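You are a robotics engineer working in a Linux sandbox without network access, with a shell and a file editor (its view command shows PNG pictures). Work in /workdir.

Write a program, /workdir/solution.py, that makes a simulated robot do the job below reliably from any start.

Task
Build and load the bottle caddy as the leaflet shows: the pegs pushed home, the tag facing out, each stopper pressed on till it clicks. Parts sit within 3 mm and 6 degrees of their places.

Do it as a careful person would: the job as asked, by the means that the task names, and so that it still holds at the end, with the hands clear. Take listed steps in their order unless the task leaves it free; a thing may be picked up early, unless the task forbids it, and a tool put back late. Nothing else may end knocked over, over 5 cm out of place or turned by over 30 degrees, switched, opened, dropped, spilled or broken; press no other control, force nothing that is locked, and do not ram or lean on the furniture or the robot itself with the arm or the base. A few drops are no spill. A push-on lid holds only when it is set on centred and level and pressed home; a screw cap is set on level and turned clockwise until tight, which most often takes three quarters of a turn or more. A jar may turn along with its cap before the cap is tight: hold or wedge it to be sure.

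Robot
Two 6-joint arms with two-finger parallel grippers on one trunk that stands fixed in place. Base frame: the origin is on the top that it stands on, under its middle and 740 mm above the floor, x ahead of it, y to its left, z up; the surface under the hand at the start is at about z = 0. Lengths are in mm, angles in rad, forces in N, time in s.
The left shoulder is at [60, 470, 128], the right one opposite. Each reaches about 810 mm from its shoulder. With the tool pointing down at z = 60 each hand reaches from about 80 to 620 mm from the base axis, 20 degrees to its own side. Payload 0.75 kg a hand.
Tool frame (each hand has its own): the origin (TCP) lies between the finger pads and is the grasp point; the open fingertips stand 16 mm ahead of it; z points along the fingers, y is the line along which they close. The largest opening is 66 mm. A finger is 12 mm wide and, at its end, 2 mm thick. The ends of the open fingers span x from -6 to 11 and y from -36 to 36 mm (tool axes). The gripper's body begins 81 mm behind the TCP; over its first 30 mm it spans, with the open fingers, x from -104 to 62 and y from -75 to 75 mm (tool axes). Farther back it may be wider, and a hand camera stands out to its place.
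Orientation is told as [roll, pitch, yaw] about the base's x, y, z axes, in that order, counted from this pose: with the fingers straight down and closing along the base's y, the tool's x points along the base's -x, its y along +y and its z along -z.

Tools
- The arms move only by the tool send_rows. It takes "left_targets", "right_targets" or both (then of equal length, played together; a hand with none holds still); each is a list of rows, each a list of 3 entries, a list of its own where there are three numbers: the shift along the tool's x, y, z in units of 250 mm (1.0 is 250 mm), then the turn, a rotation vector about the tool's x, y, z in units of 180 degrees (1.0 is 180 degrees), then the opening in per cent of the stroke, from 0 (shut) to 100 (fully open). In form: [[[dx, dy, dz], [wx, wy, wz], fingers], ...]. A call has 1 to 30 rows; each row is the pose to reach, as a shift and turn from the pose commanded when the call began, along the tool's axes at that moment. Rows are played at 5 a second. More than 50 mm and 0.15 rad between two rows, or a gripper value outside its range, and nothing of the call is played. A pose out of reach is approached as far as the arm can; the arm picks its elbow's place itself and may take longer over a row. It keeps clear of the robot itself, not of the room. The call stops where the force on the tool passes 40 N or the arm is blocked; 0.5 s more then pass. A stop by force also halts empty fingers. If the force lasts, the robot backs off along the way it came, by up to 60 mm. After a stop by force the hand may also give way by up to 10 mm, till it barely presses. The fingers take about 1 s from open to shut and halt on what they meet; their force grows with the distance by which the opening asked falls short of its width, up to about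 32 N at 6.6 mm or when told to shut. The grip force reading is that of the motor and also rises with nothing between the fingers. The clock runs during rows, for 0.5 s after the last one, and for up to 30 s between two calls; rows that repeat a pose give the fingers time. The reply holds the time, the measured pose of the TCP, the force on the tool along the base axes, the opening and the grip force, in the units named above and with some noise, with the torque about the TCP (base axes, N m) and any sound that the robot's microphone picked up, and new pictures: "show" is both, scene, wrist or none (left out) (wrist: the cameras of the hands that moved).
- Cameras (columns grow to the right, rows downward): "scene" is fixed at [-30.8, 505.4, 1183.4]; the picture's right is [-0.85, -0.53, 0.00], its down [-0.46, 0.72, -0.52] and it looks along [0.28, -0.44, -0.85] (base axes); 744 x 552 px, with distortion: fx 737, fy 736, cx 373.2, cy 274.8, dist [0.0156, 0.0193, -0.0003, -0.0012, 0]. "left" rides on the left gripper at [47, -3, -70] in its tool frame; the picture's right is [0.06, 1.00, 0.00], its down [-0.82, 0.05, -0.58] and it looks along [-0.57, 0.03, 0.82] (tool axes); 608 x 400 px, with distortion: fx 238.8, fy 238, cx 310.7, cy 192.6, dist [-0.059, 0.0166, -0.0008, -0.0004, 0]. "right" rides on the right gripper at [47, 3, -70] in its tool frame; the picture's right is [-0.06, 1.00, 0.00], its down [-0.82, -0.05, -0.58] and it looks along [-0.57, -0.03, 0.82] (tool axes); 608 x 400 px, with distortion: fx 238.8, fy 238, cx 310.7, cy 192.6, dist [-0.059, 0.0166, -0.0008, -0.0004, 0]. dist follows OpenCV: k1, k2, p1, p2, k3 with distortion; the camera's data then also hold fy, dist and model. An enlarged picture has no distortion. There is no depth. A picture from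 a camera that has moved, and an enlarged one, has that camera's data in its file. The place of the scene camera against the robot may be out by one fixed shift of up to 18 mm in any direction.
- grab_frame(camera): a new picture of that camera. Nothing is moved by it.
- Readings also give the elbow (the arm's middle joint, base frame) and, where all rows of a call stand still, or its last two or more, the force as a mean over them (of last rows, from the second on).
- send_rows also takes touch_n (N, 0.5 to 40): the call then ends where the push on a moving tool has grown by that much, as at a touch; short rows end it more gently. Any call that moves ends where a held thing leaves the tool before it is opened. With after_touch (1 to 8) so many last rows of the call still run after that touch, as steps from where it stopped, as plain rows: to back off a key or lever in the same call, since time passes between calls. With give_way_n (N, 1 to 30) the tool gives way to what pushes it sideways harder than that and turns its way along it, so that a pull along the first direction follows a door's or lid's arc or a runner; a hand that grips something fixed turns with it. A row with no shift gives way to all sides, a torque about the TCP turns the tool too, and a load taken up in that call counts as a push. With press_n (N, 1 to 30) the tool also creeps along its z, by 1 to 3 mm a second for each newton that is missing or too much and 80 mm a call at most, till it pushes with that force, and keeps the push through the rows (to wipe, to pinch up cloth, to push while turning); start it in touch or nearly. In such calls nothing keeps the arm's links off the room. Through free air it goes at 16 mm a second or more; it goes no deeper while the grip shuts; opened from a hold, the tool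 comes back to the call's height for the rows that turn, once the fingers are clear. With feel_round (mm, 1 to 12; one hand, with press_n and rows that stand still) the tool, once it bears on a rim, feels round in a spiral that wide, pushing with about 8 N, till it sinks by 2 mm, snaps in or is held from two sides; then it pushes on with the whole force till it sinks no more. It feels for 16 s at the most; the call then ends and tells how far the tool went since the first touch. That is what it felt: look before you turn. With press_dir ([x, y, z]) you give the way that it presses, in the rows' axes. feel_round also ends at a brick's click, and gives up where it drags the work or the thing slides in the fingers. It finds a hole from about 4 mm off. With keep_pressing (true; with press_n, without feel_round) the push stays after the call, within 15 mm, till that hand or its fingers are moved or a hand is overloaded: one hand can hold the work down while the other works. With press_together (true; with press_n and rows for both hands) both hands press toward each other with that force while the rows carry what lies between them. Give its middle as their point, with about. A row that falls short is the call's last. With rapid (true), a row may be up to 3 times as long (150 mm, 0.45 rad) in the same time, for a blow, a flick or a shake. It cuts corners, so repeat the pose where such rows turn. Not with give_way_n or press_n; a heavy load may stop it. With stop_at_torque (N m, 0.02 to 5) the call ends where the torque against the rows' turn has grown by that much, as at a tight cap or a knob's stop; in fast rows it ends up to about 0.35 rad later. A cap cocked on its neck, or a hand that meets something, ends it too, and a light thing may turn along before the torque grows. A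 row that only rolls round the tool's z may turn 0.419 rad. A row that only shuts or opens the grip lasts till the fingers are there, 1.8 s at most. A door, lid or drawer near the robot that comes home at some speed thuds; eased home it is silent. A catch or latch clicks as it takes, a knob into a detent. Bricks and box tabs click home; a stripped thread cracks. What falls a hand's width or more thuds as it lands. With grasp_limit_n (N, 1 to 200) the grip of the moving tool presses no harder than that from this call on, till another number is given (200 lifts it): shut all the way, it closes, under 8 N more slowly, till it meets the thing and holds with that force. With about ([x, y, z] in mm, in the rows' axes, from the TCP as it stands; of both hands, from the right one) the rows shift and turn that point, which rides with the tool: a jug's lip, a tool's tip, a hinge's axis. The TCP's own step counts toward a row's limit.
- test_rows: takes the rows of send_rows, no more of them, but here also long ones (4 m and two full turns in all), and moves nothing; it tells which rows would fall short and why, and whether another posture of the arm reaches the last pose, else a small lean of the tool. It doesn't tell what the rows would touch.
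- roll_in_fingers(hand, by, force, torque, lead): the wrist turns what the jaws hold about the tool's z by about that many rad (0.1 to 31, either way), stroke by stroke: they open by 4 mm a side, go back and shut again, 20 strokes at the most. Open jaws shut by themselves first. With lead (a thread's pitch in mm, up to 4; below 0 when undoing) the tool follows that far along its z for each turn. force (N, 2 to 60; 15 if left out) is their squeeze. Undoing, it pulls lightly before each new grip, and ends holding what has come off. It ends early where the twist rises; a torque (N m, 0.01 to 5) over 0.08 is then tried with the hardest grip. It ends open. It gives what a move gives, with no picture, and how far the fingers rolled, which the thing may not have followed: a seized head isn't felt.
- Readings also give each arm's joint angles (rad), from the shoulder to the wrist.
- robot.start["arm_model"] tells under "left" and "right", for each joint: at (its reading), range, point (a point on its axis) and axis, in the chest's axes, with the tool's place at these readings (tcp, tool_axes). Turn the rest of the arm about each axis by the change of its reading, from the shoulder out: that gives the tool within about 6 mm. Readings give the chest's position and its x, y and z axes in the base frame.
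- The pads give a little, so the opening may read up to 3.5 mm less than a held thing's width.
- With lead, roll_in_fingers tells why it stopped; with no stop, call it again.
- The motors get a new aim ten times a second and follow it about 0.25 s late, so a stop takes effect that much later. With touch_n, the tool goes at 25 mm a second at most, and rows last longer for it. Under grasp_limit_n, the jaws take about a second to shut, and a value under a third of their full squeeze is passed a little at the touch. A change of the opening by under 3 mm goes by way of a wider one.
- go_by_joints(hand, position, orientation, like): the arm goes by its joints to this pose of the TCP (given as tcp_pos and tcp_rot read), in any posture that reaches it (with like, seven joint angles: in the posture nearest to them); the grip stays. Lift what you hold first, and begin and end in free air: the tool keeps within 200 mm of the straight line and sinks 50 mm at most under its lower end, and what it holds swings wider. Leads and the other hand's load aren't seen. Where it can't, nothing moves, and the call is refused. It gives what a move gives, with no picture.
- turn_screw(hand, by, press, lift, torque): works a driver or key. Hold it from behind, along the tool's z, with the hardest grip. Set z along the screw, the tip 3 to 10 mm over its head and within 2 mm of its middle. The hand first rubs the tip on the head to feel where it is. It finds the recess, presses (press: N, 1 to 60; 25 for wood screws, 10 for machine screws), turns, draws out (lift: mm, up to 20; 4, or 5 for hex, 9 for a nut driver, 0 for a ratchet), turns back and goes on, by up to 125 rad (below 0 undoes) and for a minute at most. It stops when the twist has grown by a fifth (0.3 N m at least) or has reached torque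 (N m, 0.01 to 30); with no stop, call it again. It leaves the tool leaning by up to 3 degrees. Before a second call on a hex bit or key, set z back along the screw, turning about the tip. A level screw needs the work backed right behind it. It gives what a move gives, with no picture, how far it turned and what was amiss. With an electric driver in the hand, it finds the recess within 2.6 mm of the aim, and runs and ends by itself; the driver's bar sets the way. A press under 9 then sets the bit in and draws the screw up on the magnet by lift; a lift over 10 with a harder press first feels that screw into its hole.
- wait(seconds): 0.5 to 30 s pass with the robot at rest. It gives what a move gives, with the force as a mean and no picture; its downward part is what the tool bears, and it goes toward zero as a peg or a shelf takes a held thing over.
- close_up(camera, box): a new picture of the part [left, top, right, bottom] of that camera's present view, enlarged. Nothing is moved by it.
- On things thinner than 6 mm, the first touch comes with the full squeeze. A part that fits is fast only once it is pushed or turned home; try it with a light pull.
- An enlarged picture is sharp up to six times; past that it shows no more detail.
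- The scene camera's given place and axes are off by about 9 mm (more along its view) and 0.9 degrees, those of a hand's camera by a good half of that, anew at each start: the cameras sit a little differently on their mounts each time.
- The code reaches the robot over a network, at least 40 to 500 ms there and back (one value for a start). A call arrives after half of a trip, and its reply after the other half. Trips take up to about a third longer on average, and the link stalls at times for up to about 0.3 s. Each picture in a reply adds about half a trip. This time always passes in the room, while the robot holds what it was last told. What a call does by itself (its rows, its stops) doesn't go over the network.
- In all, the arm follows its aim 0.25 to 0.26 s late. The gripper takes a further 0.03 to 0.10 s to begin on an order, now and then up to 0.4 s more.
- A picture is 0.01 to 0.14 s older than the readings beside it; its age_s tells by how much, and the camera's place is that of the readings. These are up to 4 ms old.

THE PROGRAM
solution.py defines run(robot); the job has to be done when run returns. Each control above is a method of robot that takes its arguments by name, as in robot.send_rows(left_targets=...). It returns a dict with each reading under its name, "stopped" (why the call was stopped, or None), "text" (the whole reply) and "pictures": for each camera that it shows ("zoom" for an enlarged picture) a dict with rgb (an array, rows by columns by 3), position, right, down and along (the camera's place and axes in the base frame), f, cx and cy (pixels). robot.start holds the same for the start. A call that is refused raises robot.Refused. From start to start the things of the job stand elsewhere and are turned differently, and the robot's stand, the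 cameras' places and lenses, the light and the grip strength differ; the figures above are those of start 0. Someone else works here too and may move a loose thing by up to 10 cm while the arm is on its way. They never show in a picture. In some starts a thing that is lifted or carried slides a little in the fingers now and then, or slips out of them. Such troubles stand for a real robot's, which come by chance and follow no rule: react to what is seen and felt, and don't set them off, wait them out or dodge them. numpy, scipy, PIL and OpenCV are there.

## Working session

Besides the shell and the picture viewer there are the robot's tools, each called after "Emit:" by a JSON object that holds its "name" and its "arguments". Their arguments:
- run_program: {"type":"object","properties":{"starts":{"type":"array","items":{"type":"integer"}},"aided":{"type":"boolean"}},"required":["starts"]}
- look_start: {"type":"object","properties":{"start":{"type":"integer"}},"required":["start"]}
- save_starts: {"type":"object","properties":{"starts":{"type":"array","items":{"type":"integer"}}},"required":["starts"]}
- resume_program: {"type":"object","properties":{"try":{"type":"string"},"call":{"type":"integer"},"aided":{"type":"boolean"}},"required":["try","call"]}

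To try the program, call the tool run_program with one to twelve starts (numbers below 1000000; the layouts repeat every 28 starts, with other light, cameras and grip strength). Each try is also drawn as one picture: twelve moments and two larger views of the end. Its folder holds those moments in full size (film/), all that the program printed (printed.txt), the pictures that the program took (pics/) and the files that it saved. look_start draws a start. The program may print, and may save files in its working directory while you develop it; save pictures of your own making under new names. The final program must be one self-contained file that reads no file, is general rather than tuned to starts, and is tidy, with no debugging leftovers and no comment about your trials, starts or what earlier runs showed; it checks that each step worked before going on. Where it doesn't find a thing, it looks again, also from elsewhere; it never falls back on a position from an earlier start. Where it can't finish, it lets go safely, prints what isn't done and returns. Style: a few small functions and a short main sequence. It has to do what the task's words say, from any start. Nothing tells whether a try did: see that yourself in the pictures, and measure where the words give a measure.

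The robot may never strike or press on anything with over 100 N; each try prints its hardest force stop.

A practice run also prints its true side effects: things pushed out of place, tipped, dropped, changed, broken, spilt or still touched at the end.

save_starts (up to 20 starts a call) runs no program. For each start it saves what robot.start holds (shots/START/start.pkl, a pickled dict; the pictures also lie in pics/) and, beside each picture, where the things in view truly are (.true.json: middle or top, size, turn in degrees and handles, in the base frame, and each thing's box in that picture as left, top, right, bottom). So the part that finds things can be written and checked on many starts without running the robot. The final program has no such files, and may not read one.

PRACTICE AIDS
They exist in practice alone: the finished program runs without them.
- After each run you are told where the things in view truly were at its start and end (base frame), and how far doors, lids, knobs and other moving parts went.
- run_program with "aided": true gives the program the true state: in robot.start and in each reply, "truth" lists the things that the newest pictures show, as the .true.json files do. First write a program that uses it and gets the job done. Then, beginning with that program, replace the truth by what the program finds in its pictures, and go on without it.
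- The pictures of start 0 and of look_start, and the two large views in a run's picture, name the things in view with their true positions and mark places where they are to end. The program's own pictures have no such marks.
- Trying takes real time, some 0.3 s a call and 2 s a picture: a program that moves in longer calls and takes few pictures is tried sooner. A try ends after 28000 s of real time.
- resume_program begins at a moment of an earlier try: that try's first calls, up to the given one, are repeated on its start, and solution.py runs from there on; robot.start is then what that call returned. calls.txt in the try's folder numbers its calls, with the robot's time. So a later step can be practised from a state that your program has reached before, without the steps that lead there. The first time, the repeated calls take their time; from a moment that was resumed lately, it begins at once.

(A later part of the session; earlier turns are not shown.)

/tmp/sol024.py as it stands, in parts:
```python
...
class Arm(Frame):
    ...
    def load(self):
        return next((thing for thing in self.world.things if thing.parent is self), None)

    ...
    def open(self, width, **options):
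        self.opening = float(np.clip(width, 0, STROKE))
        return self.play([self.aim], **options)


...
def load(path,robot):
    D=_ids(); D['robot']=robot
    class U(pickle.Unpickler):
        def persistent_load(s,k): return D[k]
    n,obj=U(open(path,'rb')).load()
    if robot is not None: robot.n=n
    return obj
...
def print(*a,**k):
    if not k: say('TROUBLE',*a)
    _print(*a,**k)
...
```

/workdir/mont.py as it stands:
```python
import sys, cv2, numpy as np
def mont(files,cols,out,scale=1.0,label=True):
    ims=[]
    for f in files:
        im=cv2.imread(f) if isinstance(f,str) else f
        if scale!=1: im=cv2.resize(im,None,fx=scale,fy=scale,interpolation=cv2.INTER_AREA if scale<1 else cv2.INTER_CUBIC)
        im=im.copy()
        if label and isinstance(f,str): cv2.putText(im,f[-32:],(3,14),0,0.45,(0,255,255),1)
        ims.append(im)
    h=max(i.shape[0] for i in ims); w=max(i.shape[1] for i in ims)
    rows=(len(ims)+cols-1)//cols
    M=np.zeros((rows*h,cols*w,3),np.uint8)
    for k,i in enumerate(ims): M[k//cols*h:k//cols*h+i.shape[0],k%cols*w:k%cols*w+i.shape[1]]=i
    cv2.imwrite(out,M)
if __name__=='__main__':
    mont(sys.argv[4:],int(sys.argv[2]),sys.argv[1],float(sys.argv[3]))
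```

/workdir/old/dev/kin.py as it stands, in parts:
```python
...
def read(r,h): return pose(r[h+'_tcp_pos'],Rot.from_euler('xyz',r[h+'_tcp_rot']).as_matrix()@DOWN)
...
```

```bash
cd /workdir; python3 -c "
import pickle,numpy as np
np.set_printoptions(precision=2,suppress=True,linewidth=200)
for d in ['024_start147','024_start166']:
  f=open('runs/%s/touch.pkl'%d,'rb'); print(d)
  import re
  ex=[int(m) for m in re.findall(r'c(\d+) F.*EXTRA',open('runs/%s/log.txt'%d).read())]
  while 1:
    try: r=pickle.load(f)
    except EOFError: break
    if r[0] in ex: print(r[0],r[1],r[3])
"; grep -h EXTRA runs/024_start166/log.txt | cut -c1-250; grep -B6 -A6 "EXTRA" runs/024_start166/log.txt | cut -c1-150 | head -40; sed -n 214,224p runs/024_start147/calls.txt; grep -l "can't take that pose" runs/*/log.txt
```

```text
024_start147
198 left [ 0.16 -0.26  2.63 -0.06  1.01 -0.32]
217 right [ 2.68 -0.66  1.16  3.06  2.78 -0.41]
233 right [ 0.91  0.37  1.14  0.6   1.43 -0.71]
236 right [ 0.91  0.4   1.1   0.6   1.46 -0.7 ]
239 right [ 0.96  0.5   0.54  0.55  1.91 -0.42]
242 right [ 0.94  0.54  0.45  0.53  1.98 -0.03]
245 right [0.89 0.59 0.33 0.53 2.09 0.44]
248 right [0.88 0.6  0.27 0.53 2.12 0.33]
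251 right [0.78 0.6  0.2  0.5  2.2  0.35]
253 right [0.67 0.48 0.33 0.44 2.2  0.31]
024_start166
178 right [ 0.94 -0.7   1.23  0.02  1.91 -0.76]
c178 F [1. 1. 3.] rel [-428.3 260. -268.6 12.7 -14.2 -29.5] EXTRA right hand out of reach, approached as far as the arm can: row 11 (row 11: the arm can't take that pose from this posture; short by 15.0 mm and 0.017
o34 c168 peg 0.92 /121 s1.5 [-0.7 0.8 0.4 0.2 -0.8 -0.1]  
o35 c170 peg 0.92 /120 s0.6 [-0.2 -0. 0.1 -0. -0.1 -0.1]  
settle 0.8 in 1
c174 F [ -2. -11. 1.] 
o36 c176 peg 0.90 /78 s1.0 [ 0.4 0.2 -1.8 -0.1 -0.5 0.1]  rel [ 33.8 155.5 167.5 -23.5 -0.8 -0.1]
KEYS {'right hand out of reach, approached as far as the arm can': "row 11 (row 11: the arm can't take that pose from this posture; short by 15.0 mm a
c178 F [1. 1. 3.] rel [-428.3 260. -268.6 12.7 -14.2 -29.5] EXTRA right hand out of reach, approached as far as the arm can: row 11 (row 11: the arm c
TROUBLE peg: the right arm was held up on its way: None
o37 c183 caddy 1.00 /138 s1.3 [-1.1 -0.3 0.4 0.1 0. -0.3]  
o38 c186 caddy 0.96 /125 s0.6 [-2.2 -1. 0.1 -0. 0.1 -0. ]  
o38 c186 peg 0.96 /89 s2.6 [ 0.5 2.8 2.6 0.5 1.1 -0.6]  rel [ -4.4 -2.1 -55.6 -0.2 0.6 -1.1]
o39 c187 caddy 0.97 /71 s0.8 [ 0.2 -0.4 -0.2 0. 0. -0.1]  
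o39 c187 peg 0.92 /48 s3.4 [ 1. -0.2 -1.8 -0.1 -0.5 -0. ]  rel [ -2.6 -3.7 -54.7 -0.6 -0. -1.2]
214 381.9 s send_rows
215 386.6 s send_rows
216 391.2 s send_rows
217 397.5 s send_rows
218 398.6 s go_by_joints
219 404.7 s send_rows
220 407.8 s send_rows
221 409.1 s send_rows
222 409.3 s close_up
223 411.2 s send_rows
224 412.7 s send_rows
runs/024_start147/log.txt
runs/024_start166/log.txt
```

```bash
cd /workdir; grep -v "^found" runs/024_start163/log.txt | cut -c1-170 | head -60; cat runs/024_start163/printed.txt | head; grep "^found" runs/024_start163/log.txt | tail -6
```

```text
== 0 divider 24 cpu 33
TAKE left divider [436. 266. 40.] c25
KEYS {"left joints allow a turn about the tool's z of": [4.712, -1.396]}
KEYS {'right_mean force': [1.79, 0.17, 0.87], 'left_mean force': [-1.29, -0.35, 1.72]}
o1 c28 stand 0.72 0.71 0.71 /251 s1.6 [ 0.3 0.9 -0.8 0.4 -0.3 -0.2]  
o1 c28 divider 0.89 /81 s1.1 [ 0.1 0.7 -0.8 0.5 -0.1 -0.1]  
o2 c30 stand 0.99 /156 s0.7 [ 0. -0. -0.4 -0. 0. -0.1]  
o2 c30 divider 0.80 0.76 0.76 /50 s0.8 [ 0.4 0.7 -0.4 0.4 -0.1 -0. ]  
settle 0.9 in 0
c33 F [-1. 1. 4.] 
o3 c35 divider 0.54 0.46 0.57 /58 s0.8 [ -9.4 -1.7 -14.1 -1.1 5.5 -0.4] NOT SEEN rel [-86.7 373.5 34. 0.6 -0.4 -30.3]
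KEYS {'stopped in row 1 (left hand)': 'the held thing left the tool; the commanded pose is now the measured one'}
c36 F [ 2. -1. 2.] rel [-84.7 371.5 37.7 0.9 -0.7 -30.6] EXTRA stopped in row 1 (left hand): the held thing left the tool; the commanded pose is now the measured one
TROUBLE divider: the left arm was held up on its way: stopped in row 1 (left hand): the held thing left the tool; the commanded pose is now the measured one
LOOK_FOR divider [437. 265. 33.] c40
o4 c42 divider 0.55 /110 s1.4 [-9.8 -2.9 0.1 -0. -0. 1.3] NOT SEEN 
KEYS {"right joints allow a turn about the tool's z of": [2.967, -2.967]}
TAKE left divider [575. -66. 33.] c44
o5 c48 divider 0.31 0.31 0.34 /151 s1.0 [-9.4 6.4 0. -0. 0.3 -1.8] NOT SEEN 
LOOK_FOR divider [575. -66. 33.] c48
LOOK not found divider [575. -66. 33.] 0.05 2
LOOK not found divider [575. -66. 33.] 0.05 3
o6 c56 divider 0.25 /150 s1.9 [ -8.5 -8.1 -0.6 -0.1 0.2 -10.8] NOT SEEN 
TROUBLE divider: the divider was not where it had been
TAKE right divider [579. -45. 33.] c59
o7 c62 divider 0.19 0.25 0.28 /112 s0.6 [-0.3 -3. -0.1 0. -0. -7.8] NOT SEEN 
LOOK_FOR divider [579. -45. 33.] c62
o8 c64 divider 0.59 /112 s1.9 [-12.2 -5.4 0.2 -0. -0. 2.2] NOT SEEN 
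TROUBLE divider: the divider was not where it had been
TAKE left divider [571. -65. 33.] c67
o9 c71 divider 0.33 0.31 0.33 /99 s0.6 [-1.3 2.4 -0.4 0.1 -0.1 -1.7] NOT SEEN 
LOOK_FOR divider [571. -65. 33.] c71
o10 c73 divider 0.44 /64 s2.1 [-1.9 15.9 0.3 0.1 -0. 0.9] NOT SEEN 
TROUBLE divider: the divider was not where it had been
TROUBLE divider: no hand can bring the part to its place
TROUBLE divider: no hand can bring the part to its place
TROUBLE divider: no hand can bring the part to its place
TROUBLE divider: no hand can bring the part to its place
TROUBLE Stopped, as too many attempts went wrong. Not done: divider, handle, peg, peg, tag, bottle, bottle, bottle, bottle, stopper, stopper, stopper, stopper.
== end 86 cpu 52
divider: the left arm was held up on its way: stopped in row 1 (left hand): the held thing left the tool; the commanded pose is now the measured one
divider: the divider was not where it had been
divider: the divider was not where it had been
divider: the divider was not where it had been
divider: no hand can bring the part to its place
divider: no hand can bring the part to its place
divider: no hand can bring the part to its place
divider: no hand can bring the part to its place
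Stopped, as too many attempts went wrong. Not done: divider, handle, peg, peg, tag, bottle, bottle, bottle, bottle, stopper, stopper, stopper, stopper.
found yellow stopper [ 242. -271. 14.] 1.07 15
found yellow stopper [ 298. -436. 14.] 0.53 15
found divider [575. -66. 33.] 0.26 2
found divider [579. -45. 33.] 0.15 4
found divider [571. -65. 33.] 0.24 2
found divider [ 565. -112. 33.] 0.15 2
```

```bash
cd /workdir; rm -f v/a.png; D=runs/024_start163; python3 mont.py v/a.png 2 1 $D/o_002.png $D/o_003.png $D/o_004.png $(ls $D/pics/*left.png | sed -n 9p); ls $D/pics | sed -n 30,50p | tr '\n' ' '; ls $D/film
```

```text
026_right.png 028_right.json 028_right.png 029_right.json 029_right.png 032_scene.json 032_scene.png 033_scene.json 033_scene.png 037_zoom.json 037_zoom.png 039_zoom.json 039_zoom.png 046_zoom.json 046_zoom.png 053_scene.json 053_scene.png 054_left.json 054_left.png 056_scene.json 056_scene.png 00_0s.png
01_18s.png
02_34s.png
03_57s.png
04_95s.png
05_112s.png
06_118s.png
07_137s.png
08_159s.png
09_178s.png
10_189s.png
11_210s.png
```

View /workdir/v/a.png

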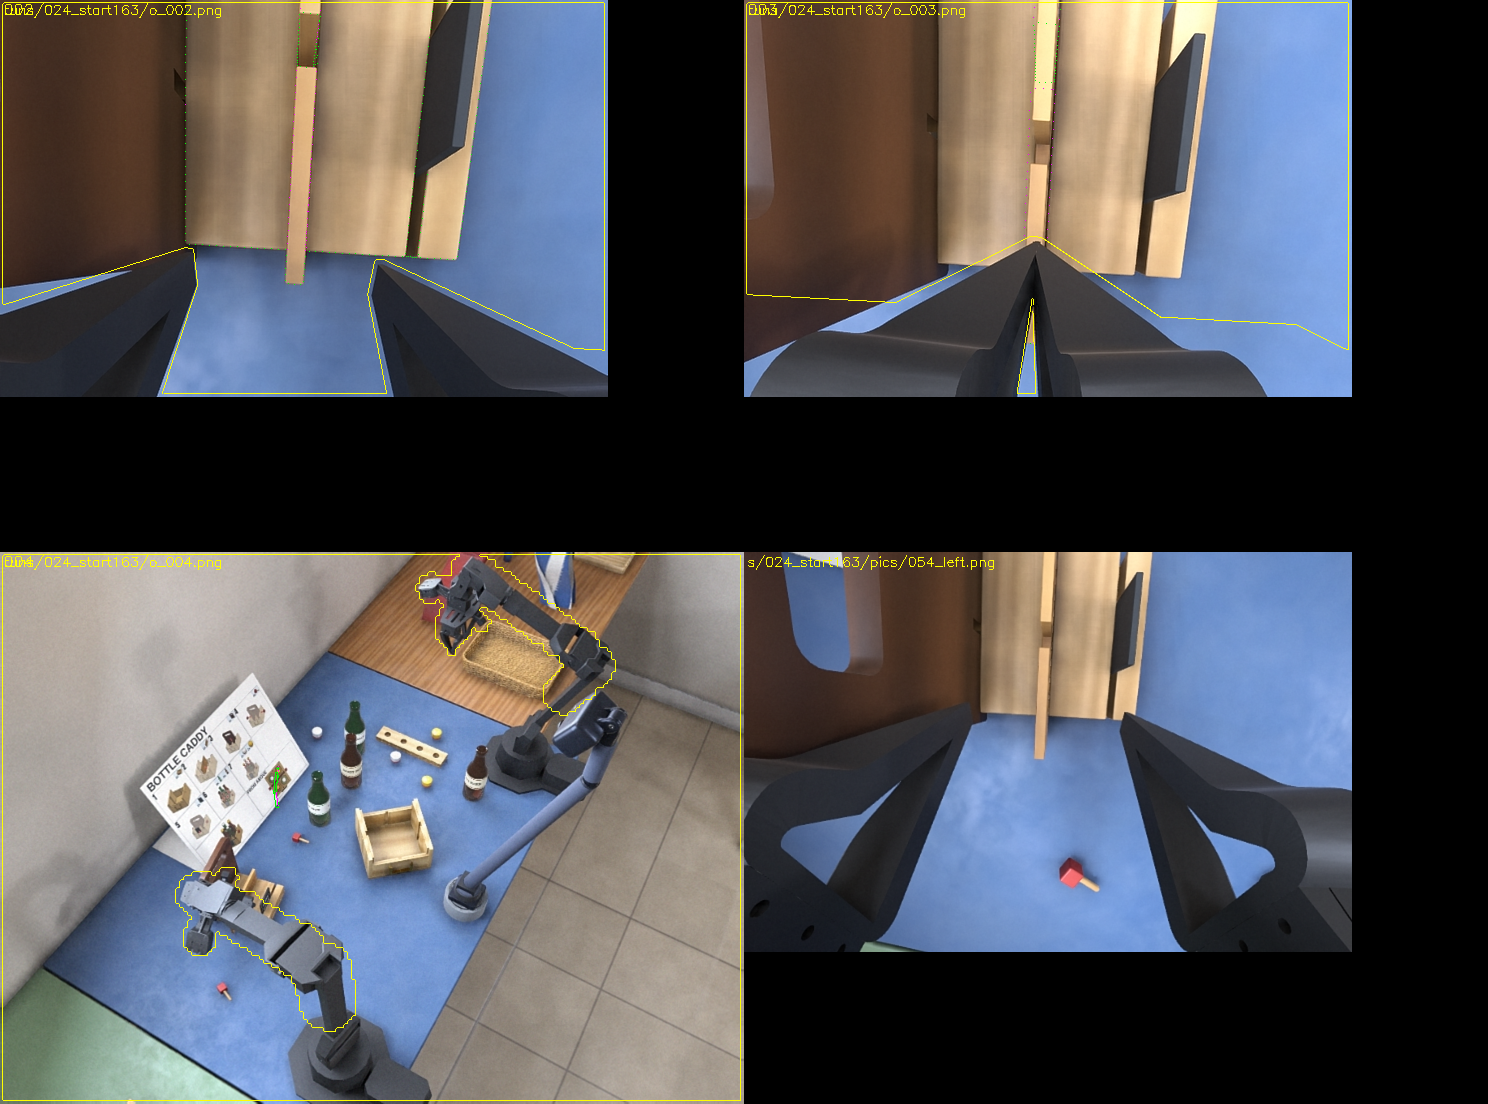

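```bash
cd /workdir; D=runs/024_start165; grep -n "^==" $D/log.txt; awk '/^== 9/{p=1} p' $D/log.txt | cut -c1-150 | awk '/^== 10/{q=1} 1' | grep -n "" | sed -n '1,400p' | grep -v "^[0-9]*:o[0-9]* c[0-9]* caddy" | awk '/LOOK_FOR/{n++} n<1' | tail -70
```

```text
15:== 0 divider 23 cpu 33
49:== 1 handle 59 cpu 38
82:== 2 peg 96 cpu 40
130:== 3 peg 158 cpu 45
207:== 4 tag 239 cpu 52
234:== 5 bottle 275 cpu 55
266:== 6 bottle 309 cpu 60
402:== 7 bottle 463 cpu 74
440:== 8 bottle 511 cpu 78
478:== 9 stopper 553 cpu 82
512:== 10 stopper 588 cpu 85
679:== end 857 cpu 133
1:== 9 stopper 553 cpu 82
2:TAKE right white stopper [ 405. -162. 14.] c554
3:o139 c558 stopper 0.95 /113 s2.4 [ 0.4 0.5 -2. -0.2 0.4 -0. ]  
4:o140 c560 stopper 0.94 /116 s1.4 [ 0.8 0.1 -0.6 -0. 0.2 0. ]  
5:settle 0.4 in 1
6:c564 F [-6. -4. 1.] 
7:o141 c566 stopper 0.74 0.73 0.73 /96 s0.6 [ 0.5 0.4 0.2 0.7 -0.9 0. ]  rel [-239.2 88.2 -152.6 -0.2 -1.1 -14.4]
10:o143 c570 bottle 0.70 /94 s1.7 [ 1.3 -0.1 0.8 0.3 -0.1 -0.3]  at [-1.1 -0.4]
11:o143 c570 stopper 0.97 /34 s1.6 [-0.1 -1.4 -1. -1.6 1.2 -0.1]  rel [-0. 0.4 60.2 1.5 1.9 -0.1]
13:o144 c571 bottle 1.00 /10 s0.4 [-0.3 -0.5 -0.1 -0. 0. -0. ] NOT SEEN at [-1.1 -0.4]
14:o144 c571 stopper 0.84 /96 s1.8 [ 0.8 0.5 0.1 1.1 -1.2 0.1]  rel [ 0.5 0.7 60.2 0.7 1.1 0. ]
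16:o145 c573 bottle 0.69 /95 s1.1 [ 0.6 0.3 0.5 0.1 -0.1 -0.2]  at [-1.6 -0.6]
17:o145 c573 stopper 0.97 /32 s1.0 [ 0.1 -1. -0.2 -0.9 0.5 -0.1]  rel [-5.7 -3.8 42.9 0.6 0.7 -0.6]
19:o146 c574 bottle 0.80 /20 s0.9 [ 0.5 -1.2 0.1 -0.1 -0. -0. ]  at [-1.8 -0.3]
20:o146 c574 stopper 0.84 /99 s1.7 [ 0.7 0.6 -0.1 1.1 -0.9 0.2]  rel [-5.4 -3.6 43.6 -0.1 0. -0.4]
21:settle 0.8 in 2
22:c578 F [3. 4. 6.] rel [-3.9 -1.5 6.5 -0.3 0. -0.3]
23:c579 P [2. 5. 5.] rel [-2.1 -0.1 3.1 0.1 -0.3 0.2]  
24:c580 P [3. 6. 5.] rel [-2.7 -0.7 0.7 -0.1 -0. 0.1]  
25:c581 P [4. 6. 7.] rel [-2.5 -1.7 -0.4 -0.6 -0. 0.3] ['snap'] 
26:c582 P [ 7. 15. 4.] rel [-2.2 -2. -0.4 -0.8 -0.1 0.4] ['snap'] 
27:LET_GO white stopper tool y in caddy [0.9 0.5] [-2.2 -2. -0.4]
28:c583 F [ 6. 12. 2.] rel [-1.7 -1. -0.7 -0.5 -0.3 0.5]
30:o147 c585 bottle 0.59 /58 s1.4 [-0.4 1.1 -0.3 0. 0. 0. ] NOT SEEN at [-1.8 -0.1]
32:o148 c588 bottle 0.71 /52 s2.0 [-1.9 -0.6 -0.6 -0.4 0.1 0.6]  at [-1.5 0. ]
33:o148 c588 stopper 0.93 /67 s0.6 [-0.8 0.7 -0.5 0.1 -0. 0.2]  
34:RESULT white stopper [-0.4 0. -1.3 0.1 -0. 0. ] ['snap']
35:== 10 stopper 588 cpu 85
36:TAKE right yellow stopper [ 253. -218. 14.] c589
37:o149 c593 stopper 0.95 /108 s1.7 [-0.5 -0.8 -1.3 -0.1 -0.1 0. ]  
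38:o150 c595 stopper 0.99 /106 s2.3 [-0.8 -0.3 -1.5 -0. -0.2 -0. ]  
39:settle 0.6 in 0
40:c598 F [-0. 1. 6.] 
41:o151 c600 stopper 0.81 0.81 0.81 /85 s0.3 [ 0. 0.1 -0.8 0.2 -1.3 -0.1]  rel [-162.2 250.1 -152.3 0.7 -0.5 9.3]
44:o153 c604 bottle 0.78 /123 s2.0 [-1.8 0.2 0.3 -0.2 0.4 0.2]  at [-3.9 1.5]
45:o153 c604 stopper 0.82 0.89 0.90 /82 s3.1 [18.1 5.1 -6.7 -0. 0.1 0.3]  rel [-12.4 11.7 55.3 0. 0. -0.1]
47:o154 c605 bottle 0.79 /19 s2.8 [-4.3 -2.2 1.2 -0.2 0.2 0.1]  at [-5. 0.7]
48:o154 c605 stopper 0.16 /97 s0.8 [-1.6 -0.2 -0. 0.2 -0.1 -0.1] NOT SEEN rel [-9.8 9.9 56.5 -0.2 0.1 -0.5]
50:o155 c607 bottle 0.79 /122 s1.5 [0.6 0.8 0.2 0. 0.2 0.1]  at [-4.3 1.6]
51:o155 c607 stopper 0.98 /85 s1.6 [ 3.4 1.5 -2.3 0.1 0.3 -0. ]  rel [-5.3 2.1 43.6 -0.2 -0.3 -0.2]
53:o156 c608 bottle 0.72 /18 s1.4 [-1.1 0.3 1. 0. 0. 0. ]  at [-4.8 1.5]
54:o156 c608 stopper 0.15 /98 s0.7 [-1.2 -0.3 -0.1 -0. 0. 0. ] NOT SEEN rel [-4.9 2. 43.7 -0.2 -0.3 -0.2]
55:settle 0.6 in 1
56:c611 F [15. 22. 6.] rel [-4. 0.8 5.2 -0.2 0.1 -0.1]
57:c612 P [14. 22. 6.] rel [-4.3 1.7 3.1 -0.2 -0. -0.2]  
58:c613 P [12. 19. 6.] rel [-3. 1.2 2.4 -0.4 -0.2 -0. ]  
59:c614 P [12. 18. 8.] rel [-2.9 1.2 2.3 -0.4 -0.3 0. ]  
60:c615 P [4. 5. 3.] rel [-3.2 2.2 2.2 -0.3 -0.3 -0.1]  
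61:c616 P [-1. -1. 2.] rel [-3.5 2.8 2.5 -0.1 -0.1 -0. ]  
62:c617 P [0. 0. 6.] rel [-3.3 3.1 2.5 0.1 -0.3 0.1]  
63:c618 P [-4. -7. 5.] rel [-3.7 3.6 2.5 0.2 -0.1 0. ]  
64:c619 P [-4. -7. 8.] rel [-3.2 3. 2.2 0.1 -0.2 0. ]  
65:c620 P [-3. -4. 12.] rel [-3.3 3.1 2.1 0.2 -0.3 0. ]  
66:c621 P [-5. -8. 13.] rel [-3.3 3.1 2.1 0.3 -0.2 0.1]  
67:c622 P [-3. -4. 18.] rel [-3.1 2.7 2.1 0.2 -0.3 0.1]  
68:c623 P [ 4. 7. 28.] rel [-2.8 2.3 2. 0.1 -0.3 0.1]  
69:c624 P [ 1. 1. 28.] rel [-2.8 2.4 1.8 0. -0.3 0.1]  
70:c625 P [ -6. -10. 23.] rel [-3.1 2.9 1.8 0.2 -0.3 0.1]  
71:c626 P [-2. -3. 30.] rel [-3.1 2.8 1.8 0. -0. 0.1]  
72:c627 P [ 1. 2. -1.] rel [-3.1 2.2 2.4 -0.2 -0.2 0. ]  
73:LET_GO yellow stopper tool y in caddy [0.9 0.5] [-3.1 2.2 2.4]
74:KEYS {'heard': 'thud'}
75:c628 F [ 1. 3. -2.] rel [-3.2 2.2 2.7 -0.2 -0.2 0. ] EXTRA heard: thud
77:o157 c630 bottle 0.56 /62 s1.2 [ 0. 0.5 0.6 0. 0.1 -0. ] NOT SEEN at [-4.8 1.5]
79:o158 c633 bottle 0.55 /58 s0.3 [-0.3 0.3 0.1 0.1 0.1 -0. ] NOT SEEN at [-4.8 1.5]
81:o159 c638 bottle 0.60 /47 s1.0 [-0.3 1. -0.7 0.2 -0.1 -0. ] NOT SEEN at [-4.8 1.5]
```

```bash
cd /workdir; rm -f v/a.png; D=runs/024_start165; python3 mont.py v/a.png 3 0.85 $D/o_151.png $D/o_152.png $D/o_153.png $D/o_154.png $D/o_155.png $D/o_157.png; sed -n 266,402p $D/log.txt | grep -v " caddy " | cut -c1-140 | head -80
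```

```text
== 6 bottle 309 cpu 60
TAKE left brown bottle [160. 75. 89.] c310
o76 c316 bottle 0.85 0.85 0.86 /153 s0.8 [-0.2 0.8 -0.1 0.2 0.2 0. ]  
o77 c318 bottle 0.85 0.86 /158 s0.3 [ 0. 0.1 0.1 -0. 0. -0. ]  
settle 0.5 in 0
c321 F [ 1. -0. 6.] 
o78 c323 bottle 0.88 /128 s0.9 [-0.8 -0.7 0.8 -0.2 -0.3 0. ]  rel [150.2 210.3 14.3 -0.2 -0. -14.2]
o80 c329 bottle 0.84 0.88 /201 s0.5 [ 3. 0.3 -0.9 0.3 -0.7 -0.2]  rel [ 3.3 -29.1 107.7 0.2 -1. 0.5]
settle 0.8 in 1
o81 c332 bottle 0.81 0.81 0.81 /204 s1.1 [ 0.7 -0.3 -0.3 0.1 0.4 -0.1]  rel [-0.7 0. 88. 0.1 0.2 -0. ]
settle 0.5 in 1
o82 c335 bottle 0.80 0.80 0.80 /205 s0.9 [ 0.3 -0.3 -1. 0. 0.1 -0. ]  rel [-0.5 0.1 82. 0. 0. 0.1]
settle 0.9 in 1
o83 c338 bottle 0.80 0.80 0.78 /170 s1.0 [-1. 0.7 0.1 0.3 0.8 -0.1]  rel [-0.1 -0.2 36.6 0.1 0.4 -0.4]
o84 c339 bottle 0.74 /131 s1.2 [ 0.9 -0. -0.3 -0. -0.8 0. ]  rel [ 1.8 -0. 36.4 0.1 0.2 -0.6]
settle 0.8 in 1
o85 c342 bottle 0.67 0.68 0.77 /118 s1.9 [-11.2 -0.3 -6.5 0.5 8.9 -0.2]  rel [-12.3 0.6 1. 0.4 8.9 -0.3]
settle 0.5 in 1
c345 F [ 3. -3. 1.] rel [ 0.5 0. 0.8 -0.1 -0.2 0.2]
o86 c346 bottle 0.63 /155 s1.6 [ 2.8 -1.4 0.7 -0.1 0. -0. ]  at [ 4. -1.1]
c347 F [ 2. -3. 2.] 
settle 1.3 in 6
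c356 F [ 12. -16. 3.] rel [-1. -1.1 3. -0.2 0.3 0.3]
o87 c357 bottle 0.66 /148 s1.5 [-0.7 2.6 0.2 0.4 -0.1 0. ]  at [-1.3 2.6]
c358 F [ 11. -15. 2.] 
settle 1.6 in 6
c367 F [ 5. -7. 0.] rel [-1.1 0.3 2.5 0.3 0.1 0.5]
o88 c368 bottle 0.66 /146 s1.3 [-1. 0. 0.1 0.4 -0.1 0. ]  at [-1.9 -0.1]
c369 F [-6. 8. -2.] 
settle 3.1 in 6
c378 F [ 12. -13. 3.] rel [ 1.7 -2.4 2.8 0.3 -0.2 0.9]
o89 c379 bottle 0.63 /155 s1.2 [ 1.9 -0.6 0.1 0.3 -0. 0. ]  at [ 4. -1.4]
c380 F [ 7. -8. 1.] 
settle 0.4 in 4
c387 F [ 5. -8. 2.] rel [ 3.9 -2.9 1.4 0.1 -0.5 1.1]
o90 c388 bottle 0.64 /128 s1.6 [ 3.4 -2.4 0.3 0. 0.1 0. ]  at [ 4. -2.5]
o91 c390 bottle 0.71 0.75 /149 s2.7 [-7.8 1.8 -7.2 1.5 6.9 0. ]  at [ 3.5 -2.5]
RESULT brown bottle [ 3.5 -2.5 0. 0. -0. 0.8] []
TROUBLE bottle: the brown bottle doesn't sit right
TAKE left brown bottle [413. 34. 96.] c392
o92 c396 bottle 0.56 /134 s3.2 [ 1.5 -0.9 2.1 -0.1 0. -0.1] NOT SEEN at [ 3.5 -2.5]
o93 c398 bottle 0.58 /130 s3.2 [ 1.3 -0.5 2.2 -0. 0.1 -0. ] NOT SEEN at [ 3.5 -2.5]
settle 0.3 in 0
c401 F [-8. 8. -1.] 
o94 c403 bottle 0.67 0.69 0.67 /131 s0.8 [-5.4 -0.2 1.7 -0.6 1.2 0.3]  rel [ 3.3 0. 4. -0.1 0.9 0.9]
o95 c405 bottle 0.83 0.80 0.81 /96 s1.0 [ 3.4 -0.4 0.2 -0.2 -1.3 -0.1]  rel [ 3.5 -0.6 4.7 -0.4 -0.1 0.8]
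o96 c406 bottle 0.74 /130 s1.3 [-2.2 -0.1 0.1 -0. 0.8 0.1]  rel [ 3.1 -0.4 4.5 -0.3 0.7 0.8]
settle 0.3 in 1
o97 c409 bottle 0.79 0.84 0.80 /101 s1.6 [ 6. -1.2 1.9 -0.6 -3.2 -0.5]  rel [ 2.3 -0.1 8.2 0. -0.9 -0.1]
settle 0.8 in 1
c412 F [ 7. -5. 2.] rel [ 0.3 0.6 2. -0.1 -0.1 -0.8]
o98 c413 bottle 0.77 /112 s1.1 [2.3 0.1 0.2 0.2 0. 0. ]  at [1.9 0.5]
c414 F [-1. 1. -0.] 
settle 1.0 in 3
c420 F [-1. 0. -2.] rel [-0.4 0.7 1.1 0.2 -0.1 -0.7]
o99 c421 bottle 0.75 /118 s0.6 [ 0.2 0.4 0.2 0.1 -0. 0. ]  at [-0.1 -0.1]
o100 c423 bottle 0.74 0.84 /120 s0.7 [ 1.9 -0.5 3.5 -0.7 -2.7 -0. ]  at [ 1.3 -0.6]
RESULT brown bottle [ 1.3 -0.6 3.4 -0.7 -2.5 -0.7] []
TROUBLE bottle: the brown bottle doesn't sit right
TAKE left brown bottle [412. 28. 100.] c425
o101 c429 bottle 0.69 /59 s2.2 [-2.1 0.3 -1.7 0.1 2.3 -0. ]  at [-0.6 -0.4]
o102 c431 bottle 0.78 /58 s1.2 [-0.4 0.3 0.4 -0.1 0.3 0. ]  at [-0.8 -0.4]
settle 0.7 in 1
c435 F [-1. 3. 2.] 
o103 c437 bottle 0.73 0.71 0.74 /43 s0.1 [ 1.6 2.1 0.9 0.6 -0.5 0. ]  rel [ 5.7 1.7 3.2 0.4 -1.6 -0.7]
o104 c439 bottle 0.69 0.72 0.76 /112 s0.6 [ 2.8 -3.4 -3.4 -0.9 -1. 0.5]  rel [ 5.4 -0.9 2.9 -0.2 -2. -0.6]
o105 c440 bottle 0.80 /44 s0.9 [-1.3 -0.3 0.2 0.1 0.3 -0.1]  rel [ 4.5 -0.3 2.9 -0.1 -1.7 -0.6]
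settle 0.6 in 2
o106 c444 bottle 0.73 0.73 0.72 /144 s0.8 [ 1. -0.1 0.5 0. -0.5 0.1]  rel [ 1.2 -0.7 8.1 0.1 -0.6 0.5]
settle 0.7 in 0
c446 F [ 6. -11. -0.] rel [-2. 0.1 5.6 -0.2 0.5 -0.1]
o107 c447 bottle 0.59 /94 s0.8 [-1.4 1.1 -0.1 0.2 -0.1 0. ] NOT SEEN at [-0.6 -0.2]
o108 c449 bottle 0.63 0.72 /124 s2.2 [-5.8 2.3 -8.7 1.6 5. -0. ]  at [-5.6 2.1]
RESULT brown bottle [-5.6 2.1 -8.8 1.6 4.7 -0.2] []
TROUBLE bottle: the brown bottle doesn't sit right
TAKE left brown bottle [411. 32. 87.] c451
o109 c455 bottle 0.09 /55 s1.8 [-0.3 -1.7 3.4 -0.3 -0.8 -0.1] NOT SEEN at [-5.6 2.1]
LOOK_FOR brown bottle [411. 32. 87.] c455
o110 c457 handle 0.80 /155 s0.7 [-0.2 -0.4 0.1 0.1 -0. 0. ]  
o110 c457 divider 0.70 /47 s0.9 [-0.5 0.5 -0. -0.1 -0. 0. ]  
```

View /workdir/v/a.png

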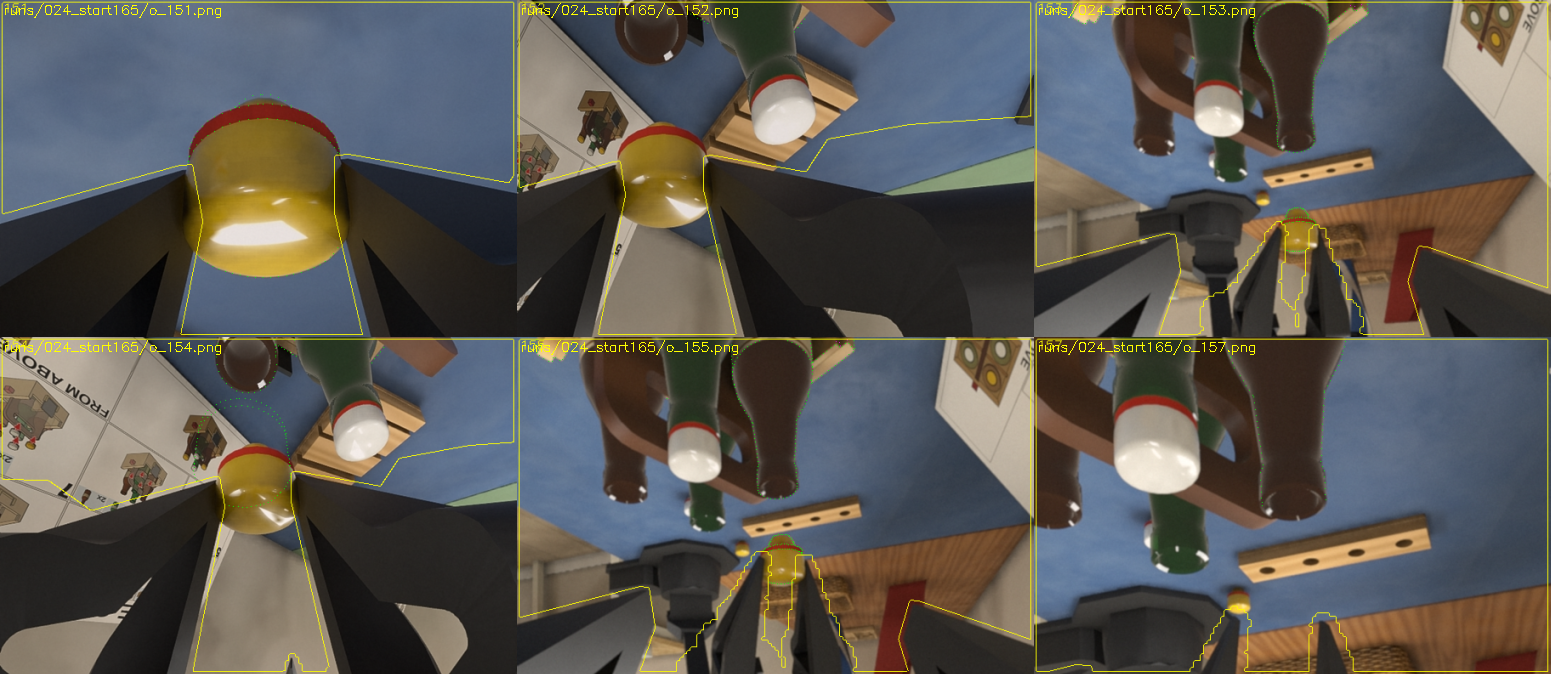

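```bash
cd /workdir; rm -f v/a.png; D=runs/024_start165; python3 -c "
import cv2,numpy as np
a=cv2.imread('$D/o_153.png')[60:320,180:440]; b=cv2.imread('$D/o_085.png'); c=cv2.imread('$D/o_091.png')
r=lambda i,k:cv2.resize(i,None,fx=k,fy=k,interpolation=cv2.INTER_CUBIC)
g=lambda i:(255*(i/255)**0.65).astype(np.uint8)
a=r(a,800/260); b=r(b[:,180:440],2); c=r(c[:,180:440],2)
cv2.imwrite('v/a.png',g(np.hstack([a,b,c])))"; grep -E "^o(15[2-6]|85|91) " $D/log.txt | cut -c1-150; cat src/c_vision.py
```

```text
o85 c342 caddy 0.92 /410 s0.1 [-0.1 -0.1 0.1 -0. 0. 0. ]  
o85 c342 bottle 0.67 0.68 0.77 /118 s1.9 [-11.2 -0.3 -6.5 0.5 8.9 -0.2]  rel [-12.3 0.6 1. 0.4 8.9 -0.3]
o91 c390 caddy 0.94 /398 s0.6 [ 0.3 -0. -0.2 0. 0. 0. ]  
o91 c390 bottle 0.71 0.75 /149 s2.7 [-7.8 1.8 -7.2 1.5 6.9 0. ]  at [ 3.5 -2.5]
o152 c602 caddy 0.92 1.00 /12 s0.4 [-1.1 1.3 -0.1 0. 0. 0.3] NOT SEEN 
o153 c604 caddy 0.96 /56 s0.7 [-0.9 1. -0.4 -0. 0.1 0.2]  
o153 c604 bottle 0.78 /123 s2.0 [-1.8 0.2 0.3 -0.2 0.4 0.2]  at [-3.9 1.5]
o153 c604 stopper 0.82 0.89 0.90 /82 s3.1 [18.1 5.1 -6.7 -0. 0.1 0.3]  rel [-12.4 11.7 55.3 0. 0. -0.1]
o154 c605 caddy 0.80 /10 s1.7 [-3.5 -1.1 -0.6 -0.1 0.3 -0.1] NOT SEEN 
o154 c605 bottle 0.79 /19 s2.8 [-4.3 -2.2 1.2 -0.2 0.2 0.1]  at [-5. 0.7]
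o154 c605 stopper 0.16 /97 s0.8 [-1.6 -0.2 -0. 0.2 -0.1 -0.1] NOT SEEN rel [-9.8 9.9 56.5 -0.2 0.1 -0.5]
o155 c607 caddy 0.96 /54 s0.5 [-0.3 0.3 -0.2 0. 0.1 0.1]  
o155 c607 bottle 0.79 /122 s1.5 [0.6 0.8 0.2 0. 0.2 0.1]  at [-4.3 1.6]
o155 c607 stopper 0.98 /85 s1.6 [ 3.4 1.5 -2.3 0.1 0.3 -0. ]  rel [-5.3 2.1 43.6 -0.2 -0.3 -0.2]
o156 c608 caddy 1.00 /11 s0.8 [-0.8 0.8 -0.2 0.1 0.1 0.1] NOT SEEN 
o156 c608 bottle 0.72 /18 s1.4 [-1.1 0.3 1. 0. 0. 0. ]  at [-4.8 1.5]
o156 c608 stopper 0.15 /98 s0.7 [-1.2 -0.3 -0.1 -0. 0. 0. ] NOT SEEN rel [-4.9 2. 43.7 -0.2 -0.3 -0.2]


# ---------------------------------------------------------------- fitting shapes to pictures

def tint(rgb):
    """Colour measures in which shading counts for little."""
    return np.log(rgb + 12.0) @ np.array([[0.12, 0.12, 0.12], [0.7, 0, -0.7], [0.5, -1.0, 0.5]]).T


class View:
    """An undistorted picture, the camera's pose and the part that the fingers leave free."""

    def __init__(self, picture, camera=None):
        self.rgb = np.ascontiguousarray(picture["rgb"], np.uint8)
        self.f, self.centre = picture["f"], np.array([picture["cx"], picture["cy"]], float)
        if picture.get("dist") is not None:
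            lens, plain = (np.array([[self.f, 0, self.centre[0]], [0, fy, self.centre[1]], [0, 0, 1]])
                           for fy in (picture["fy"], self.f))
            maps = cv2.initUndistortRectifyMap(lens, np.array(picture["dist"], float), None, plain,
                                               self.rgb.shape[1::-1], cv2.CV_32FC1)
            self.rgb = cv2.remap(self.rgb, *maps, cv2.INTER_CUBIC, borderMode=cv2.BORDER_REPLICATE)
        self.told = shift(*picture["position"])
        axes = np.array([picture["right"], picture["down"], picture["along"]], float)
        self.told[:3, :3] = Rotation.from_matrix(axes.T).as_matrix()
        self.camera, self.pose = camera, self.told
        self.soft = cv2.GaussianBlur(self.rgb.astype(np.float32), (0, 0), 0.7)
        self.free = np.zeros(self.rgb.shape[:2], np.uint8)
        self.free[3:-3, 3:-3] = 1
        self.votes = None

    def recalled(self):
        """Put the camera, in thought, where it was for this view."""
        arm = self.camera.parent
        if arm is not None:
            arm.note_pose(self.told @ inverse(arm.mount))
        self.pose = self.camera.pose
        return self

    def project(self, points):
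        local = apply(inverse(self.pose), points)
        return self.centre + self.f * local[..., :2] / np.maximum(local[..., 2:], 1e-3)

    def rays(self, pixels):
        flat = (np.asarray(pixels, float) - self.centre) / self.f
        return np.concatenate([flat, np.ones_like(flat[..., :1])], -1) @ self.pose[:3, :3].T

    def at_height(self, pixels, z):
        rays = self.rays(pixels)
        return self.pose[:3, 3] + rays * (z - self.pose[2, 3]) / np.minimum(rays[..., 2:], -1e-6)

    def shows(self, pixels):
        column, row = np.clip(pixels, 0, np.array(self.free.shape[::-1]) - 1).astype(int).T
        return self.free[row, column].T > 0

    def sample(self, pixels):
        return cv2.remap(self.soft, pixels.astype(np.float32), None, cv2.INTER_LINEAR, borderMode=cv2.BORDER_REPLICATE)

    def cast(self, pixels, things):
        """Depth and colour that the given things would show at these pixels."""
        return cast_things(things, self.pose[:3, 3], self.rays(pixels))


def visible_edges(view, thing, others):
    """The thing's edge points in view: places, pixels, normals and the change of tint across each."""
    local, along = thing.shape.edges(apply(inverse(thing.pose), view.pose[:3, 3]))
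    points, sharp = apply(thing.pose, local), np.arange(len(local)) < thing.shape.sharp
    pixels = view.project(points)
    depth = apply(inverse(view.pose), points)[:, 2]
    tangent = view.project(apply(thing.pose, local + along)) - pixels
    keep = np.flatnonzero(view.shows(pixels) & (depth > 15) & (norm(tangent, axis=1) * depth > 0.25 * view.f))
    things = [thing] + [other for other in others if other is not thing]
    keep = keep[view.cast(pixels[keep], things)[0] > depth[keep] - 0.3]
    normals = unit(tangent[keep]) @ np.array([[0, 1], [-1, 0]])
    (far_a, colour_a), (far_b, colour_b) = (view.cast(pixels[keep] + side * normals, things) for side in (-0.5, 0.5))
    real = (colour_a != colour_b) | sharp[keep] | (np.maximum(far_a, far_b) > depth[keep] + 8)
    change = tint(COLOURS[colour_b]) - tint(COLOURS[colour_a])
    return points[keep][real], pixels[keep][real], normals[real], change[real]


def edge_candidates(view, pixels, normals, change, reach):
    """Along each normal, the offsets of the picture's likeliest edges and how well each suits."""
    steps = np.arange(-reach - 2, reach + 3)
    spots = pixels[:, None] + steps[:, None] * normals[:, None]
    line = view.sample(spots)
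    slope = norm(line[:, 2:] - line[:, :-2], axis=2)
    before, here, after = slope[:, :-2], slope[:, 1:-1], slope[:, 2:]
    offsets = steps[2:-2] + np.clip((after - before) / (2 * np.maximum(2 * here - before - after, 1e-6)), -0.5, 0.5)
    tints = tint(line)
    seen = tints[:, 4:] - tints[:, :-4]
    size = norm(change, axis=1)[:, None]
    agree = np.einsum("nsk,nk->ns", seen, unit(change))
    coloured = np.clip(agree / (0.5 * size + 1e-6), 0, 1) * np.clip(agree / (norm(seen, axis=2) + 1e-6), 0, 1) ** 2
    shaded = 0.5 * np.clip(abs(seen[..., 0]) / 0.05 - 0.25, 0, 1) / (1 + (norm(seen[..., 1:], axis=2) / 0.25) ** 4)
    plain = 0.25 * np.clip(norm(seen, axis=2) / 0.1 - 0.3, 0, 1) * (agree > -0.5 * norm(seen, axis=2))
    scores = np.max([coloured, plain, shaded * np.exp(-(size / 0.15) ** 2)], axis=0)
    scores *= (here >= before) * (here > after) * view.shows(spots[:, 2:-2])
    best = np.argsort(-scores, axis=1)[:, :4]
    return np.take_along_axis(offsets, best, 1), np.take_along_axis(scores, best, 1)


def edge_slopes(view, points, normals, pose):
    """How far each edge pixel moves along its normal with a twist of the pose."""
    local = apply(inverse(view.pose), points)
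    pull = np.c_[normals, -(normals * local[:, :2]).sum(1) / local[:, 2]] * view.f / local[:, 2:]
    pull = pull @ view.pose[:3, :3].T @ pose[:3, :3]
    return np.c_[pull, np.cross(apply(inverse(pose), points), pull)]


def best_twist(slopes, offsets, scores, so_far, reach):
    """The twist, in units of its doubt, that brings most edges onto a candidate; each edge's support and miss."""
    spread = np.sqrt((slopes ** 2).mean(0)) + 1e-9
    twists = np.random.default_rng(0).normal(size=(24 if reach > 6 else 1, 6)) * np.minimum(1, reach / 3 / spread)
    twists[0] = 0
    for blur in np.geomspace(max(reach / 3, 1), 0.7, 10):
        misses = offsets - (twists @ slopes.T)[..., None]
        likely = scores * np.exp(-0.5 * (misses / blur) ** 2)
        total = likely.sum(2) + 1e-9
        weight = total / (total + 0.15) / (2 * blur ** 2)
        normal = (slopes.T * weight[:, None]) @ slopes + np.eye(6)
        aims = (likely * offsets).sum(2) / total
        merit = np.log(total + 0.15).sum(1) - 2 * ((twists + so_far) ** 2).sum(1)
        order = np.argsort(-merit)[:max(1, int(0.8 * len(twists)))]
        twists = np.linalg.solve(normal, ((weight * aims) @ slopes - so_far)[..., None])[order, :, 0]
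    return twists[0], total[order[0]], aims[order[0]] - slopes @ twists[0]


class Match:
    """Where a view shows a thing that lies within a spread of twists; share is how much of its outline was found."""

    def __init__(self, view, thing, others, spread, edges=visible_edges):
        self.share, self.count, self.surprise = 0.0, 0, 0.0
        self.found = Thing(thing.name, thing.shape, thing.pose)
        others = [other for other in others if other is not thing]
        so_far, reach = np.zeros(6), None
        for last in (False, False, False, True):
            points, pixels, normals, change = edges(view, self.found, others)
            if change.any(1).sum() < 8:
                return
            slopes = edge_slopes(view, points, normals, self.found.pose)
            reach = reach or int(np.clip(2.5 * norm(slopes @ spread) / len(slopes) ** 0.5 + 2, 4, 60))
            offsets, scores = edge_candidates(view, pixels, normals, change, reach)
            twist, support, misses = best_twist(slopes @ spread, offsets, scores, so_far, reach)
            so_far += twist
            self.found.correct(spread @ twist)
            if last or reach <= 3:
                break
            reach = max(3, reach // 4)
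        self.share, self.count = float((support[change.any(1)] > 0.12).mean()), int(change.any(1).sum())
        self.surprise = norm(so_far)
        noise = 0.3 ** 2 + (0.15 * norm(slopes[:, :3], axis=1)) ** 2
        weights, glare = support / (support + 0.15) / noise / max(4, len(slopes) / 24), np.sign(change[:, 0])
        slopes_net = slopes - np.outer(glare, (weights * glare) @ slopes / (weights @ glare ** 2 + 0.6 / noise.mean()))
        weight, pull = (slopes_net.T * weights) @ slopes, (slopes_net.T * weights) @ misses
        depth = np.r_[0.006 * (points.mean(0) - view.pose[:3, 3]) @ self.found.pose[:3, :3], 0, 0, 0]
        discount = np.eye(6) - np.outer(weight @ depth, depth) / (1 + depth @ weight @ depth)
        self.weight, self.pull = discount @ weight, discount @ pullTraceback (most recent call last):
  File "<string>", line 7, in <module>
    cv2.imwrite('v/a.png',g(np.hstack([a,b,c])))
                            ~~~~~~~~~^^^^^^^^^
    return _nx.concatenate(arrs, 1, dtype=dtype, casting=casting)
           ~~~~~~~~~~~~~~~^^^^^^^^^^^^^^^^^^^^^^^^^^^^^^^^^^^^^^^
ValueError: all the input array dimensions except for the concatenation axis must match exactly, but along dimension 0, the array at index 0 has size 800 and the array at index 1 has size 794
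```

View /workdir/v/a.png

```text
The path /workdir/v/a.png does not exist. Please provide a valid path.
```

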